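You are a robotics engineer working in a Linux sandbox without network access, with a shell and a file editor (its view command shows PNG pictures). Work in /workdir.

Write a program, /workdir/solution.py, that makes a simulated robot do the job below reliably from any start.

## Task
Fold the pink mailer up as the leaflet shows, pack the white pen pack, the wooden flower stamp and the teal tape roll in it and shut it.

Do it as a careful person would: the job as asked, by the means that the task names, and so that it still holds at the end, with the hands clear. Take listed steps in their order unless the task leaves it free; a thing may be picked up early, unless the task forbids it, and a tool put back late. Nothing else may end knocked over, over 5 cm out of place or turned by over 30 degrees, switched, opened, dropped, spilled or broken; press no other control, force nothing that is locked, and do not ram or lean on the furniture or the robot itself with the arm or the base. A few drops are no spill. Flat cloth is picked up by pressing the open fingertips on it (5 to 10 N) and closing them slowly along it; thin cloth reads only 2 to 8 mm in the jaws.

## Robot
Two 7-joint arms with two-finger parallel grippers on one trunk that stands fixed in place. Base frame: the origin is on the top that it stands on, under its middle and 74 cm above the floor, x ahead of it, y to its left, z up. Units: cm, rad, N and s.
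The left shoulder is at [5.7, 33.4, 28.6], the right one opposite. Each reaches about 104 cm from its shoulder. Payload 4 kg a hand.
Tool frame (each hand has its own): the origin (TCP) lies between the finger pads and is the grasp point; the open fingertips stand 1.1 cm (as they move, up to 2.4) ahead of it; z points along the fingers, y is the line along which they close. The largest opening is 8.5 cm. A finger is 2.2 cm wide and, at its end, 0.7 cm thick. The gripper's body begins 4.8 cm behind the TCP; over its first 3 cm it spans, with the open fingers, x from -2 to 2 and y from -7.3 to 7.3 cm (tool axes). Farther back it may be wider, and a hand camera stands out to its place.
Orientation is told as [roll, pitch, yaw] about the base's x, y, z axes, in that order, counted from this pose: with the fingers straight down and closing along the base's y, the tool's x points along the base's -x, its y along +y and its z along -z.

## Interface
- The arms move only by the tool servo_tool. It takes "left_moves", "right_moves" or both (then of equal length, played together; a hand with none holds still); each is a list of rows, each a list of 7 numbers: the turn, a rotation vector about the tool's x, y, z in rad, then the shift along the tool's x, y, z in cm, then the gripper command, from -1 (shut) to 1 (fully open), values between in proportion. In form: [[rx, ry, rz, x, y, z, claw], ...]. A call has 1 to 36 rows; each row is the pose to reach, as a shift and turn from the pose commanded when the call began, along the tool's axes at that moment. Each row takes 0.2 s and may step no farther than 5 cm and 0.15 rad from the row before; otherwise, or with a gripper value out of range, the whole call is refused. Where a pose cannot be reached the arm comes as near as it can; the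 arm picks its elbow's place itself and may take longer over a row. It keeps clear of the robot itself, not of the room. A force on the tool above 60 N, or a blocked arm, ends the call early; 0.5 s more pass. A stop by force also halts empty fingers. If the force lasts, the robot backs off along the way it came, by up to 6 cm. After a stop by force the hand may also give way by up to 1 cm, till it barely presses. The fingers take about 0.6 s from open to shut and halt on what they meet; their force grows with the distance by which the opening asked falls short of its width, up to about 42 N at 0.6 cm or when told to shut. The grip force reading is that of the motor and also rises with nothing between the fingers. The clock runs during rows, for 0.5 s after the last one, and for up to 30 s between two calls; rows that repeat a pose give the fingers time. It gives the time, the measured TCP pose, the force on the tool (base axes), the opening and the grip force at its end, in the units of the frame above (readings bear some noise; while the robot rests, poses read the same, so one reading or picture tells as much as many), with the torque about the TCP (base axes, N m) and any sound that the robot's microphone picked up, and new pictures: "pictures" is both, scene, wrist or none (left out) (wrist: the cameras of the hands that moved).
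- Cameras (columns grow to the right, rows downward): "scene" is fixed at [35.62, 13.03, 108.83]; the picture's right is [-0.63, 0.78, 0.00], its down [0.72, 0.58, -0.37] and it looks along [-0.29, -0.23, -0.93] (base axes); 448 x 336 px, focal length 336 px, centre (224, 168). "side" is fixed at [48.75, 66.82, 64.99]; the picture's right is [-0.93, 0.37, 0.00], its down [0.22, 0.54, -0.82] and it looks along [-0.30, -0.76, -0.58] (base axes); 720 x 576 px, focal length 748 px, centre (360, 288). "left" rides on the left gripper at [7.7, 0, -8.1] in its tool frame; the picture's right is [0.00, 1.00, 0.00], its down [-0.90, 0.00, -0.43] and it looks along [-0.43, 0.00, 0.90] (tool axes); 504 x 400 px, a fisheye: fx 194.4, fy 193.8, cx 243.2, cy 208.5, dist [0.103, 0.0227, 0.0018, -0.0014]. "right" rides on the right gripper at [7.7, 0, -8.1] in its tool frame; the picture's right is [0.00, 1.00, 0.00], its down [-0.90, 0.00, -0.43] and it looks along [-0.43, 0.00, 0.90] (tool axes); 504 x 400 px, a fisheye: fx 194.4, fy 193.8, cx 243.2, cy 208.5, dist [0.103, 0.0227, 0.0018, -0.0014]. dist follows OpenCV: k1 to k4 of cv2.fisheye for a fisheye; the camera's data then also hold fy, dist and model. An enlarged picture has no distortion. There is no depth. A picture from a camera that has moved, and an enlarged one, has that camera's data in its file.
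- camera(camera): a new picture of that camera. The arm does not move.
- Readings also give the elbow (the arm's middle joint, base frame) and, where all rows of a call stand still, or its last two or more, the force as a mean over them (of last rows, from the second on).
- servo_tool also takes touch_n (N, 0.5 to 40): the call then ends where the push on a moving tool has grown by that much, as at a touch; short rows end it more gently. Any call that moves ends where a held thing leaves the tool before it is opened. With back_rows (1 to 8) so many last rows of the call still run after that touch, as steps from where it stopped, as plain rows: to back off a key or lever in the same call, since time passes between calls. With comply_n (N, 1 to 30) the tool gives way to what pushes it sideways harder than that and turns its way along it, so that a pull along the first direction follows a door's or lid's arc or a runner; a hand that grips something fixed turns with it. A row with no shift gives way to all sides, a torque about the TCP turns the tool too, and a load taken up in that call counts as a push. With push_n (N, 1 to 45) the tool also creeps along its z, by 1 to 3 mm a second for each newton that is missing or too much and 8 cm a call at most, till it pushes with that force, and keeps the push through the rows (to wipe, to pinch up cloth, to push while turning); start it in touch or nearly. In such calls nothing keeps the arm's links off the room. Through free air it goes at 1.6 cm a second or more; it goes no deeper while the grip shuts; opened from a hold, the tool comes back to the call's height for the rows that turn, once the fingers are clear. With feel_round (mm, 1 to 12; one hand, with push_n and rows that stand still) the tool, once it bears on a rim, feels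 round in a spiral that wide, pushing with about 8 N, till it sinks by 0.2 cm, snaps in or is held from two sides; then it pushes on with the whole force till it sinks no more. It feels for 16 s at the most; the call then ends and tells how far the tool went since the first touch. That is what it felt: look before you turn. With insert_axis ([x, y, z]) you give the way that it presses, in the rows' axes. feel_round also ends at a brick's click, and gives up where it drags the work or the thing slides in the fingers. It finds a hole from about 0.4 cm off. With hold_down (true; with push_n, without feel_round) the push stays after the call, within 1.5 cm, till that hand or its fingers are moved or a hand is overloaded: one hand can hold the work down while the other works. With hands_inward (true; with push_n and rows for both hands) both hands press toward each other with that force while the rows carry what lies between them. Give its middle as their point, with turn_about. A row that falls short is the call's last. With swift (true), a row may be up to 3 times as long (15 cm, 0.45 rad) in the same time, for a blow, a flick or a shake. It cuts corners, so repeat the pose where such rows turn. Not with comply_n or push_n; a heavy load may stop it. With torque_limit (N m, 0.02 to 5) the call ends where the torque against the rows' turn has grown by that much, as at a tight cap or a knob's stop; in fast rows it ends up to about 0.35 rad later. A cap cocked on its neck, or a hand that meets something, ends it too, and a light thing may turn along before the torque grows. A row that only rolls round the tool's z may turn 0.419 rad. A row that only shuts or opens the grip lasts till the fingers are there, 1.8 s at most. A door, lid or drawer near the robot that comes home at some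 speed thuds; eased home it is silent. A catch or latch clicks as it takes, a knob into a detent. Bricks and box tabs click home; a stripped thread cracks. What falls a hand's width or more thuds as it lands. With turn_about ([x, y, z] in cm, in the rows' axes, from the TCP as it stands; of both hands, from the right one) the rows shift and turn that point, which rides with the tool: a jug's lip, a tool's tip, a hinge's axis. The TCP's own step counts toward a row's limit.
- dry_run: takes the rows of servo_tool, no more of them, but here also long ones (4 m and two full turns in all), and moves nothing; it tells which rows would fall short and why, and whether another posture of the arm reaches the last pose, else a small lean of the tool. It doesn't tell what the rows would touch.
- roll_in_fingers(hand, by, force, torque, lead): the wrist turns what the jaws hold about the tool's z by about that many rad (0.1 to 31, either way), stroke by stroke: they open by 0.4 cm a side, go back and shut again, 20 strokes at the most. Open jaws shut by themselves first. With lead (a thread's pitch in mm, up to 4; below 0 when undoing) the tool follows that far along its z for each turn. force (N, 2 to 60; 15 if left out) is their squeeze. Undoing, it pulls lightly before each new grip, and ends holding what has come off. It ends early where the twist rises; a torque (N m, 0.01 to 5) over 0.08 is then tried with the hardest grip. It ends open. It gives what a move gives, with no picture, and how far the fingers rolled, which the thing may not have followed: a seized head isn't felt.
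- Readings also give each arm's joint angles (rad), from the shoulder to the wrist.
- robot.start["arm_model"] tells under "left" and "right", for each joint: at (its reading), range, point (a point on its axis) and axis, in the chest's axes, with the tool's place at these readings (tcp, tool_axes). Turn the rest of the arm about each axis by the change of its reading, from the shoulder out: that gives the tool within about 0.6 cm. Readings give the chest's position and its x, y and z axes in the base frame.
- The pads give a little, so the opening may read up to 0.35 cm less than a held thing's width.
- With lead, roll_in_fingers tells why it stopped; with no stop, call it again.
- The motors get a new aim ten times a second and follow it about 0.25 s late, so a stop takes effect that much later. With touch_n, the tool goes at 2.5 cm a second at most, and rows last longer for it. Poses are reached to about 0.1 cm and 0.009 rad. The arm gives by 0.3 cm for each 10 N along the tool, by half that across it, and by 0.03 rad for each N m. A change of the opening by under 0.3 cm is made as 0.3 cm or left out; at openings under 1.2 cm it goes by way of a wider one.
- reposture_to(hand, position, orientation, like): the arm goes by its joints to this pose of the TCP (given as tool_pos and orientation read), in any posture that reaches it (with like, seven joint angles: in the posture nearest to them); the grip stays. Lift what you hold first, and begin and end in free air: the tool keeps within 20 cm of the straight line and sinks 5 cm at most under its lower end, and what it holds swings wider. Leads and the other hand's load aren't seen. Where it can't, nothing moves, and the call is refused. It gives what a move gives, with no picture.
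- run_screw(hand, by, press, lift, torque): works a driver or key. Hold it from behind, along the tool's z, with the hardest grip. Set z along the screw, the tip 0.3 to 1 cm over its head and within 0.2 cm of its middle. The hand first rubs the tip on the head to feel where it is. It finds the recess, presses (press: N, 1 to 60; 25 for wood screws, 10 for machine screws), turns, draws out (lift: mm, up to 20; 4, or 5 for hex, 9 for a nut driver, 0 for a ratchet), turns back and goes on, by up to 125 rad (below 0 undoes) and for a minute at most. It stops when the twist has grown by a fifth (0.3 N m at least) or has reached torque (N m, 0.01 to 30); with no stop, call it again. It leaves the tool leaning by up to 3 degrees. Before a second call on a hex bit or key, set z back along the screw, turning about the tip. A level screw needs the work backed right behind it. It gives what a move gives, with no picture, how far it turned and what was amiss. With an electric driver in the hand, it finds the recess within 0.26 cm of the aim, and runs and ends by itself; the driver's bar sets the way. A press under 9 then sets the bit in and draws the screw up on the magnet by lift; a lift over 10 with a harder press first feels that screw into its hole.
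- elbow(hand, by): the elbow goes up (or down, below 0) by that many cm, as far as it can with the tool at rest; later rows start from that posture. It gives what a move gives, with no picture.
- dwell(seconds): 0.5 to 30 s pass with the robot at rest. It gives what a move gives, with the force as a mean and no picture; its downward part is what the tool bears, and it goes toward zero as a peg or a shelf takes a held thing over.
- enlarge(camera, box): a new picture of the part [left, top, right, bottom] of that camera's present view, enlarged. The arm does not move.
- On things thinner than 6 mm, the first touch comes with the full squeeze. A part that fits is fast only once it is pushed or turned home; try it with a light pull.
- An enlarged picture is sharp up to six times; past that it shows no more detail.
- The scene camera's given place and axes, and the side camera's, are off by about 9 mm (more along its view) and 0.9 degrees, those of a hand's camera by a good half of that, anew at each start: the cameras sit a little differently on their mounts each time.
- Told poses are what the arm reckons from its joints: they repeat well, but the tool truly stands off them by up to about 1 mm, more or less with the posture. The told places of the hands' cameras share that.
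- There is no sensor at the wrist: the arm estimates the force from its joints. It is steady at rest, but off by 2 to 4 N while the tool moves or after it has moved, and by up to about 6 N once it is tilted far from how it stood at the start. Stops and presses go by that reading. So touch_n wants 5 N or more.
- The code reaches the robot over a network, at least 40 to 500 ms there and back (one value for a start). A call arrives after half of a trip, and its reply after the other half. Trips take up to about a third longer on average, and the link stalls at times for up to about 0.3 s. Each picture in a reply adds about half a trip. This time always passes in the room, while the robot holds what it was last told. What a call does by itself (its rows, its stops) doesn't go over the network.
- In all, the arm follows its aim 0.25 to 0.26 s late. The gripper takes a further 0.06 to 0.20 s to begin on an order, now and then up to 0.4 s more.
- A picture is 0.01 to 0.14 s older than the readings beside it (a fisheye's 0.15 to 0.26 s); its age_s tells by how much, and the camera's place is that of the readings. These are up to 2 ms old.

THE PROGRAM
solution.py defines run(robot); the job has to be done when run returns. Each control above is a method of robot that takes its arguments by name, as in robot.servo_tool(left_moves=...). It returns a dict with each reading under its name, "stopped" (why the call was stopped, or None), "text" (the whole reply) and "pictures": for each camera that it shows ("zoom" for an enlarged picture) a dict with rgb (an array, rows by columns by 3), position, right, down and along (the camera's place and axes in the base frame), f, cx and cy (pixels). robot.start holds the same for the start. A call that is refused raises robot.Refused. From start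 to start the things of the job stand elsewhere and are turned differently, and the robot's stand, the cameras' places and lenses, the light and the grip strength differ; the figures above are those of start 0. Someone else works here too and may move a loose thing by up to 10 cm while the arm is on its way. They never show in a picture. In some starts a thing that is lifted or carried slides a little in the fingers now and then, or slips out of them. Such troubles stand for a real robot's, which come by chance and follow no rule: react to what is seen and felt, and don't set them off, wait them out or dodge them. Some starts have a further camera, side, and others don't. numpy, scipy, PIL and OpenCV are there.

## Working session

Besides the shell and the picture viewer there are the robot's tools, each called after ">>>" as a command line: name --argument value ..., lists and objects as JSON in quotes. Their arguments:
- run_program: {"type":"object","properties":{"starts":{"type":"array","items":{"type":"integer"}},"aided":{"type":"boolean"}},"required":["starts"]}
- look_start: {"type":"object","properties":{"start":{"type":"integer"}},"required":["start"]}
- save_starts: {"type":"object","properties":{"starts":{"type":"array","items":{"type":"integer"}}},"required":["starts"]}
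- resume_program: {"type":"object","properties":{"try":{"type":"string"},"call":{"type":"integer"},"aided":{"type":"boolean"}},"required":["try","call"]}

Start 0 reads:
time_s: 0.0
left_tool_pos: [47.99, 25.35, 31.48]
left_orientation: [0.002, 0.002, 0.0]
left_wrist_force: [0.0, 0.0, 0.0]
left_ft_torque: [0.0, 0.0, 0.0]
left_gripper_width: 8.53
left_grip_force: 0.0
left_joint angles: [-0.599, 0.689, -1.468, 1.463, 0.684, 1.59, 2.32]
left_elbow: [27.0, 48.69, 61.49]
right_tool_pos: [45.02, -9.29, 28.36]
right_orientation: [0.0, 0.0, 0.0]
right_wrist_force: [0.0, 0.0, 0.0]
right_ft_torque: [0.0, 0.0, 0.0]
right_gripper_width: 8.53
right_grip_force: 0.1
right_joint angles: [0.148, 0.442, -0.606, 1.454, 0.253, 1.325, 2.372]
right_elbow: [23.62, -31.0, 66.8]
chest position: [-0.0, -0.01, 28.58]
chest axes: [[1.0, 0.0, 0.0], [0.0, 1.0, 0.0], [0.0, 0.0, 1.0]]
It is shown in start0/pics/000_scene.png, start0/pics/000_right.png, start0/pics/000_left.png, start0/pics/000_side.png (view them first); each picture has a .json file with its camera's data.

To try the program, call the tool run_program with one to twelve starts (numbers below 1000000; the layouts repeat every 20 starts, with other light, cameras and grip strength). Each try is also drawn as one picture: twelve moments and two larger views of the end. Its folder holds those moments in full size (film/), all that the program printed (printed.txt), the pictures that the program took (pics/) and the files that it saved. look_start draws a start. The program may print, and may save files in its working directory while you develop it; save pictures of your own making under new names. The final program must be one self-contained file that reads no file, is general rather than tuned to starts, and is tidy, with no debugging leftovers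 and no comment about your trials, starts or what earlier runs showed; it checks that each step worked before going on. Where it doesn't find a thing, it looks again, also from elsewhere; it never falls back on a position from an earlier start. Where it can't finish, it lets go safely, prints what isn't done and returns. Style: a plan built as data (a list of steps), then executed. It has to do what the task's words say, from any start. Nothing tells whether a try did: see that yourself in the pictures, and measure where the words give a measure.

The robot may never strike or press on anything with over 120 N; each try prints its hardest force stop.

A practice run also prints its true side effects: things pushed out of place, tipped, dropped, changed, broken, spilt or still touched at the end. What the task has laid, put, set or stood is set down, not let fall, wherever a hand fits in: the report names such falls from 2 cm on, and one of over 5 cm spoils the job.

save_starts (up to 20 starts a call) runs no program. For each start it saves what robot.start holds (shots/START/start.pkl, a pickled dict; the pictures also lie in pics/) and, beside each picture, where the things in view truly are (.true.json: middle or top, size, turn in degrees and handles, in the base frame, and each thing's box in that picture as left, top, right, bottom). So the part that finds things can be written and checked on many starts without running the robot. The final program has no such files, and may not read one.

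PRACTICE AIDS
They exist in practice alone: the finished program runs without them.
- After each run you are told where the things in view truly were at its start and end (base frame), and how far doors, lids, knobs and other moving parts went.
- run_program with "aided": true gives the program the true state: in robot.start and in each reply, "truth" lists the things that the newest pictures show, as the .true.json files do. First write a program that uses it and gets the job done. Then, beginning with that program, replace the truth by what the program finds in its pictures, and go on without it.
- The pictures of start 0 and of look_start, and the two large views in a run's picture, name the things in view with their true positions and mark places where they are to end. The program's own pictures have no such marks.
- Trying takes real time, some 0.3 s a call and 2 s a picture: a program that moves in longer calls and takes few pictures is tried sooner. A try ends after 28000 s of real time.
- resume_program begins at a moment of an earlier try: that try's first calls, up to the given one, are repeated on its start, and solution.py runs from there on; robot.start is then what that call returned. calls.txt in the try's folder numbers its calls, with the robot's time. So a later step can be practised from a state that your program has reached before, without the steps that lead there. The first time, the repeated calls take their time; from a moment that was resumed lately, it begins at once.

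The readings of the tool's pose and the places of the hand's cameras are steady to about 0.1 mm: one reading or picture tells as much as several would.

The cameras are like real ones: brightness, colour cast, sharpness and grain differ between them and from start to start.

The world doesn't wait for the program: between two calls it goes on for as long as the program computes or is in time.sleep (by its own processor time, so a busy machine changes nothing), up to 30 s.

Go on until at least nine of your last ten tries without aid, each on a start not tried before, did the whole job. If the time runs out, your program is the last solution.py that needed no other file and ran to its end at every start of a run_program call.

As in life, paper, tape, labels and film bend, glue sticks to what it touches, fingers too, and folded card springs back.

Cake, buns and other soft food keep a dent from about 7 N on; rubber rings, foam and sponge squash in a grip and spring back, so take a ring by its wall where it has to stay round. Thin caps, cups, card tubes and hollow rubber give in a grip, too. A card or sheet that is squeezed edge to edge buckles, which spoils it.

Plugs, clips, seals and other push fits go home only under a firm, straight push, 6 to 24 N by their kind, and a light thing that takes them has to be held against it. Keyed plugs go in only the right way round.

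```bash
cd /workdir; ls -laR . | head -50; nproc; free -g; python3 -V; for f in start0/pics/*.json; do echo $f; cat $f; echo; done
```

```text
.:
total 16
drwxr-xr-x  4 agent agent 4096 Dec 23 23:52 .
drwxr-xr-x 22 root  root  4096 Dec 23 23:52 ..
drwxr-xr-x  2 agent agent 4096 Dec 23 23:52 pics
drwxr-xr-x  3 agent agent 4096 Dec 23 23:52 start0

./pics:
total 8
drwxr-xr-x 2 agent agent 4096 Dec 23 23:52 .
drwxr-xr-x 4 agent agent 4096 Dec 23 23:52 ..

./start0:
total 12
drwxr-xr-x 3 agent agent 4096 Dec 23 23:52 .
drwxr-xr-x 4 agent agent 4096 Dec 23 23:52 ..
drwxr-xr-x 2 agent agent 4096 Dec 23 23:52 pics

./start0/pics:
total 1420
drwxr-xr-x 2 agent agent   4096 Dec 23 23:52 .
drwxr-xr-x 3 agent agent   4096 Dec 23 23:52 ..
-rw-r--r-- 1 agent agent    268 Jan  1  1970 000_left.json
-rw-r--r-- 1 agent agent 285247 Jan  1  1970 000_left.png
-rw-r--r-- 1 agent agent    266 Jan  1  1970 000_right.json
-rw-r--r-- 1 agent agent 288748 Jan  1  1970 000_right.png
-rw-r--r-- 1 agent agent    193 Jan  1  1970 000_scene.json
-rw-r--r-- 1 agent agent 217549 Jan  1  1970 000_scene.png
-rw-r--r-- 1 agent agent    194 Jan  1  1970 000_side.json
-rw-r--r-- 1 agent agent 628281 Jan  1  1970 000_side.png
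2
               total        used        free      shared  buff/cache   available
Mem:               3           0           3           0           0           3
Swap:              0           0           0
Python 3.13.15
start0/pics/000_left.json
{"position": [40.25, 25.44, 39.63], "right": [0.0013, 1.0, 0.0004], "down": [0.9034, -0.0014, 0.4287], "along": [0.4287, -0.0002, -0.9034], "f": 194.4, "cx": 243.2, "cy": 208.5, "fy": 193.8, "dist": [0.103, 0.0227, 0.0018, -0.0014], "model": "fisheye", "age_s": 0.179}
start0/pics/000_right.json
{"position": [37.41, -9.29, 36.59], "right": [0.0006, 1.0, -0.0], "down": [0.9027, -0.0005, 0.4302], "along": [0.4302, -0.0004, -0.9027], "f": 194.4, "cx": 243.2, "cy": 208.5, "fy": 193.8, "dist": [0.103, 0.0227, 0.0018, -0.0014], "model": "fisheye", "age_s": 0.236}
start0/pics/000_scene.json
{"position": [35.62, 13.03, 108.83], "right": [-0.6259, 0.7799, 0.0], "down": [0.7248, 0.5817, -0.3691], "along": [-0.2879, -0.231, -0.9294], "f": 335.8, "cx": 224.0, "cy": 168.0, "age_s": 0.1}
start0/pics/000_side.json
{"position": [48.75, 66.82, 64.99], "right": [-0.9279, 0.3729, 0.0], "down": [0.2156, 0.5365, -0.8159], "along": [-0.3043, -0.757, -0.5782], "f": 748.2, "cx": 360.0, "cy": 288.0, "age_s": 0.085}
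```

View /workdir/start0/pics/000_scene.png

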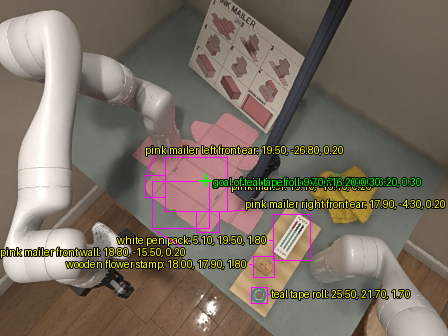

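View /workdir/start0/pics/000_side.png

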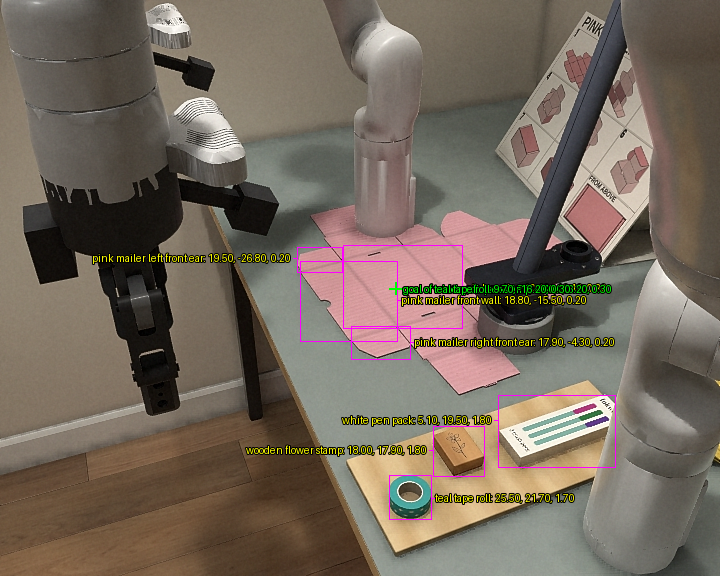

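View /workdir/start0/pics/000_left.png

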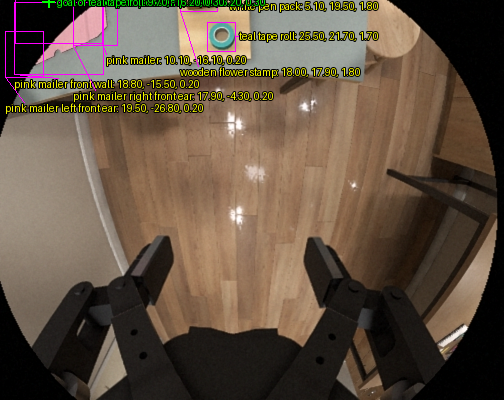

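View /workdir/start0/pics/000_right.png

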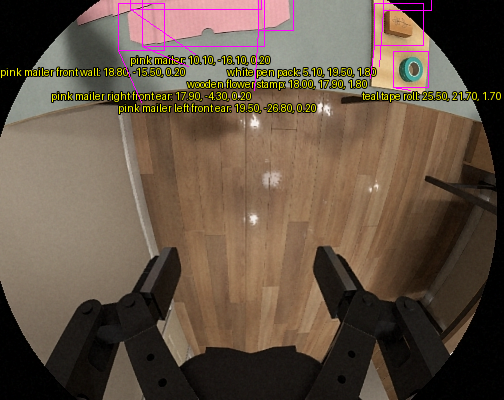

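>>> save_starts --starts '[0,1,2,3,4,5,6,7,8,9,10,11,12,13,14,15,16,17,18,19]'

```text
shots/0: start.pkl, pics/000_scene.true.json, pics/000_right.true.json, pics/000_left.true.json, pics/000_side.true.json
shots/1: start.pkl, pics/000_scene.true.json, pics/000_right.true.json, pics/000_left.true.json, pics/000_side.true.json
shots/2: start.pkl, pics/000_scene.true.json, pics/000_right.true.json, pics/000_left.true.json, pics/000_side.true.json
shots/3: start.pkl, pics/000_scene.true.json, pics/000_right.true.json, pics/000_left.true.json, pics/000_side.true.json
shots/4: start.pkl, pics/000_scene.true.json, pics/000_right.true.json, pics/000_left.true.json, pics/000_side.true.json
shots/5: start.pkl, pics/000_scene.true.json, pics/000_right.true.json, pics/000_left.true.json, pics/000_side.true.json
shots/6: start.pkl, pics/000_scene.true.json, pics/000_right.true.json, pics/000_left.true.json, pics/000_side.true.json
shots/7: start.pkl, pics/000_scene.true.json, pics/000_right.true.json, pics/000_left.true.json, pics/000_side.true.json
shots/8: start.pkl, pics/000_scene.true.json, pics/000_right.true.json, pics/000_left.true.json, pics/000_side.true.json
shots/9: start.pkl, pics/000_scene.true.json, pics/000_right.true.json, pics/000_left.true.json, pics/000_side.true.json
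shots/10: start.pkl, pics/000_scene.true.json, pics/000_right.true.json, pics/000_left.true.json, pics/000_side.true.json
shots/11: start.pkl, pics/000_scene.true.json, pics/000_right.true.json, pics/000_left.true.json, pics/000_side.true.json
shots/12: start.pkl, pics/000_scene.true.json, pics/000_right.true.json, pics/000_left.true.json, pics/000_side.true.json
shots/13: start.pkl, pics/000_scene.true.json, pics/000_right.true.json, pics/000_left.true.json, pics/000_side.true.json
shots/14: start.pkl, pics/000_scene.true.json, pics/000_right.true.json, pics/000_left.true.json, pics/000_side.true.json
shots/15: start.pkl, pics/000_scene.true.json, pics/000_right.true.json, pics/000_left.true.json, pics/000_side.true.json
shots/16: start.pkl, pics/000_scene.true.json, pics/000_right.true.json, pics/000_left.true.json, pics/000_side.true.json
shots/17: start.pkl, pics/000_scene.true.json, pics/000_right.true.json, pics/000_left.true.json, pics/000_side.true.json
shots/18: start.pkl, pics/000_scene.true.json, pics/000_right.true.json, pics/000_left.true.json, pics/000_side.true.json
shots/19: start.pkl, pics/000_scene.true.json, pics/000_right.true.json, pics/000_left.true.json, pics/000_side.true.json
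```

```bash
cd /workdir; ls shots/0 shots/0/pics; cat shots/0/pics/000_scene.true.json; echo; cat shots/0/pics/000_side.true.json; python3 -c "
import pickle
s=pickle.load(open('shots/0/start.pkl','rb'))
for k,v in s.items():
    if k!='pictures': print(k,v)
    else:
        for c,p in v.items(): print(c,{a:(b if a!='rgb' else b.shape) for a,b in p.items()})
"; pip list 2>/dev/null
```

```text
shots/0:
pics
start.pkl

shots/0/pics:
000_left.json
000_left.png
000_left.true.json
000_right.json
000_right.png
000_right.true.json
000_scene.json
000_scene.png
000_scene.true.json
000_side.json
000_side.png
000_side.true.json
{"time_s": 0.0, "things": [{"name": "pink mailer", "centre": [10.1, -16.1, 0.2], "size": [18.6, 10.3, 0.3], "yaw": 94.0, "tilt": 0, "foot_top_z": [0.0, 0.3], "box": [165, 157, 227, 211]}, {"name": "white pen pack", "centre": [5.1, 19.5, 1.8], "size": [4.4, 14.8, 1.7], "yaw": 92.0, "tilt": 0, "foot_top_z": [0.9, 2.6], "box": [273, 214, 310, 260]}, {"name": "pink mailer inside", "top": [9.7, -16.2, 0.3], "size": [14.2, 7.6], "yaw": 94.0}, {"name": "wooden flower stamp", "centre": [18.0, 17.9, 1.8], "size": [3.8, 5.0, 1.8], "yaw": -178.0, "tilt": 0, "foot_top_z": [0.9, 2.7], "box": [253, 256, 274, 277]}, {"name": "teal tape roll", "centre": [25.5, 21.7, 1.7], "size": [4.4, 4.4, 1.6], "yaw": 92.0, "tilt": 0, "foot_top_z": [0.9, 2.5], "box": [251, 287, 267, 303]}, {"name": "pink mailer front wall", "centre": [18.8, -15.5, 0.2], "moves": "turns", "axis": [0.07, -1.0, 0.0], "pivot": [15.2, -15.8, 0.2], "now": -0.0, "shut_open": [90.0, 0.0], "box": [152, 181, 209, 228]}, {"name": "pink mailer right front ear", "centre": [17.9, -4.3, 0.2], "handles": [[17.4, -2.6, 0.2]], "moves": "turns", "axis": [1.0, 0.07, 0.0], "pivot": [18.3, -6.5, 0.2], "now": -0.0, "shut_open":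 [90.0, 0.0], "box": [196, 211, 219, 232]}, {"name": "pink mailer left front ear", "centre": [19.5, -26.8, 0.2], "handles": [[19.3, -28.4, 0.2]], "moves": "turns", "axis": [-1.0, -0.07, 0.0], "pivot": [19.6, -24.5, 0.2], "now": -0.0, "shut_open": [90.0, 0.0], "box": [145, 175, 165, 197]}]}
{"time_s": 0.0, "things": [{"name": "pink mailer", "centre": [10.1, -16.1, 0.2], "size": [18.6, 10.3, 0.3], "yaw": 94.0, "tilt": 0, "foot_top_z": [0.0, 0.3], "box": [343, 245, 462, 328]}, {"name": "white pen pack", "centre": [5.1, 19.5, 1.8], "size": [4.4, 14.8, 1.7], "yaw": 92.0, "tilt": 0, "foot_top_z": [0.9, 2.6], "box": [498, 395, 615, 467]}, {"name": "pink mailer inside", "top": [9.7, -16.2, 0.3], "size": [14.2, 7.6], "yaw": 94.0}, {"name": "wooden flower stamp", "centre": [18.0, 17.9, 1.8], "size": [3.8, 5.0, 1.8], "yaw": -178.0, "tilt": 0, "foot_top_z": [0.9, 2.7], "box": [433, 426, 484, 476]}, {"name": "teal tape roll", "centre": [25.5, 21.7, 1.7], "size": [4.4, 4.4, 1.6], "yaw": 92.0, "tilt": 0, "foot_top_z": [0.9, 2.5], "box": [389, 475, 431, 519]}, {"name": "pink mailer front wall", "centre": [18.8, -15.5, 0.2], "moves": "turns", "axis": [0.07, -1.0, 0.0], "pivot": [15.2, -15.8, 0.2], "now": -0.0, "shut_open": [90.0, 0.0], "box": [300, 261, 397, 341]}, {"name": "pink mailer right front ear", "centre": [17.9, -4.3, 0.2], "handles": [[17.4, -2.6, 0.2]], "moves": "turns", "axis": [1.0, 0.07, 0.0], "pivot": [18.3, -6.5, 0.2], "now": -0.0, "shut_open": [90.0, 0.0], "box": [351, 326, 410, 359]}, {"name": "pink mailer left front ear", "centre": [19.5, -26.8, 0.2], "handles": [[19.3, -28.4, 0.2]], "moves": "turns", "axis": [-1.0, -0.07, 0.0], "pivot": [19.6, -24.5, 0.2], "now": -0.0, "shut_open": [90.0, 0.0], "box": [297, 247, 342, 272]}]}stopped None
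text time_s: 0.0
left_tool_pos: [47.99, 25.35, 31.48]
left_orientation: [0.002, 0.002, 0.0]
left_wrist_force: [0.0, 0.0, 0.0]
left_ft_torque: [0.0, 0.0, 0.0]
left_gripper_width: 8.53
left_grip_force: 0.0
left_joint angles: [-0.599, 0.689, -1.468, 1.463, 0.684, 1.59, 2.32]
left_elbow: [27.0, 48.69, 61.49]
right_tool_pos: [45.02, -9.29, 28.36]
right_orientation: [0.0, 0.0, 0.0]
right_wrist_force: [0.0, 0.0, 0.0]
right_ft_torque: [0.0, 0.0, 0.0]
right_gripper_width: 8.53
right_grip_force: 0.1
right_joint angles: [0.148, 0.442, -0.606, 1.454, 0.253, 1.325, 2.372]
right_elbow: [23.62, -31.0, 66.8]
chest position: [-0.0, -0.01, 28.58]
chest axes: [[1.0, 0.0, 0.0], [0.0, 1.0, 0.0], [0.0, 0.0, 1.0]]
time_s 0.0
left_tool_pos [47.99, 25.35, 31.48]
left_orientation [0.002, 0.002, 0.0]
left_wrist_force [0.0, 0.0, 0.0]
left_ft_torque [0.0, 0.0, 0.0]
left_gripper_width 8.53
left_grip_force 0.0
left_joint angles [-0.599, 0.689, -1.468, 1.463, 0.684, 1.59, 2.32]
left_elbow [27.0, 48.69, 61.49]
right_tool_pos [45.02, -9.29, 28.36]
right_orientation [0.0, 0.0, 0.0]
right_wrist_force [0.0, 0.0, 0.0]
right_ft_torque [0.0, 0.0, 0.0]
right_gripper_width 8.53
right_grip_force 0.1
right_joint angles [0.148, 0.442, -0.606, 1.454, 0.253, 1.325, 2.372]
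right_elbow [23.62, -31.0, 66.8]
chest position [-0.0, -0.01, 28.58]
chest axes [[1.0, 0.0, 0.0], [0.0, 1.0, 0.0], [0.0, 0.0, 1.0]]
scene {'position': array([ 35.62,  13.03, 108.83]), 'right': array([-0.6259,  0.7799,  0.    ]), 'down': array([ 0.7248,  0.5817, -0.3691]), 'along': array([-0.2879, -0.231 , -0.9294]), 'f': 335.8, 'cx': 224.0, 'cy': 168.0, 'age_s': 0.1, 'rgb': (336, 448, 3)}
right {'position': array([37.41, -9.29, 36.59]), 'right': array([ 6.e-04,  1.e+00, -0.e+00]), 'down': array([ 9.027e-01, -5.000e-04,  4.302e-01]), 'along': array([ 4.302e-01, -4.000e-04, -9.027e-01]), 'f': 194.4, 'cx': 243.2, 'cy': 208.5, 'fy': 193.8, 'dist': array([ 0.103 ,  0.0227,  0.0018, -0.0014]), 'model': 'fisheye', 'age_s': 0.236, 'rgb': (400, 504, 3)}
left {'position': array([40.25, 25.44, 39.63]), 'right': array([1.3e-03, 1.0e+00, 4.0e-04]), 'down': array([ 0.9034, -0.0014,  0.4287]), 'along': array([ 4.287e-01, -2.000e-04, -9.034e-01]), 'f': 194.4, 'cx': 243.2, 'cy': 208.5, 'fy': 193.8, 'dist': array([ 0.103 ,  0.0227,  0.0018, -0.0014]), 'model': 'fisheye', 'age_s': 0.179, 'rgb': (400, 504, 3)}
side {'position': array([48.75, 66.82, 64.99]), 'right': array([-0.9279,  0.3729,  0.    ]), 'down': array([ 0.2156,  0.5365, -0.8159]), 'along': array([-0.3043, -0.757 , -0.5782]), 'f': 748.2, 'cx': 360.0, 'cy': 288.0, 'age_s': 0.085, 'rgb': (576, 720, 3)}
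arm_model {'left': {'at': [-0.59917, 0.68853, -1.46695, 1.46311, 0.68399, 1.58999, 2.31919], 'range': [[-3.05433, 3.05433], [-2.19911, 2.19911], [-3.05433, 3.05433], [0.03491, 2.53073], [-3.05433, 3.05433], [-2.04204, 2.04204], [-3.05433, 3.05433]], 'point': [[6.0, 33.0, -12.83], [5.7, 33.44, 0.0], [16.38, 41.51, 16.25], [27.05, 48.72, 32.9], [40.85, 33.11, 33.66], [48.04, 25.33, 33.85], [48.01, 25.33, 17.1]], 'axis': [[0.0, 0.0, -1.0], [-0.564, 0.8258, 0.0], [0.5247, 0.3584, 0.7722], [0.5757, 0.5187, -0.632], [0.6798, -0.7331, 0.0176], [0.7333, 0.6799, -0.0003], [-0.0013, 0.001, -1.0]], 'slides': [False, False, False, False, False, False, False], 'tcp': [47.99, 25.35, 2.9], 'tool_axes': [[-1.0, 0.0007, 0.0013], [0.0007, 1.0, 0.001], [-0.0013, 0.001, -1.0]]}, 'right': {'at': [0.14765, 0.44139, -0.60598, 1.45316, 0.2536, 1.32505, 2.37138], 'range': [[-3.05433, 3.05433], [-2.19911, 2.19911], [-3.05433, 3.05433], [0.03491, 2.53073], [-3.05433, 3.05433], [-2.04204, 2.04204], [-3.05433, 3.05433]], 'point': [[6.0, -33.0, -12.83], [6.08, -33.53, 0.0], [15.06, -32.84, 19.02], [23.55, -31.05, 38.2], [37.66, -16.5, 33.3], [45.03, -9.33, 30.73], [45.03, -9.31, 13.99]], 'axis': [[0.0, 0.0, 1.0], [-0.1472, 0.9891, 0.0], [-0.4226, -0.0629, -0.9041], [-0.6303, 0.7372, 0.2433], [-0.6964, -0.6755, 0.2426], [-0.6963, 0.7178, -0.0001], [-0.0006, -0.0004, 1.0]], 'slides': [False, False, False, False, False, False, False], 'tcp': [45.03, -9.31, -0.22], 'tool_axes': [[-1.0, 0.0, -0.0006], [0.0, 1.0, 0.0004], [0.0006, 0.0004, -1.0]]}}
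```

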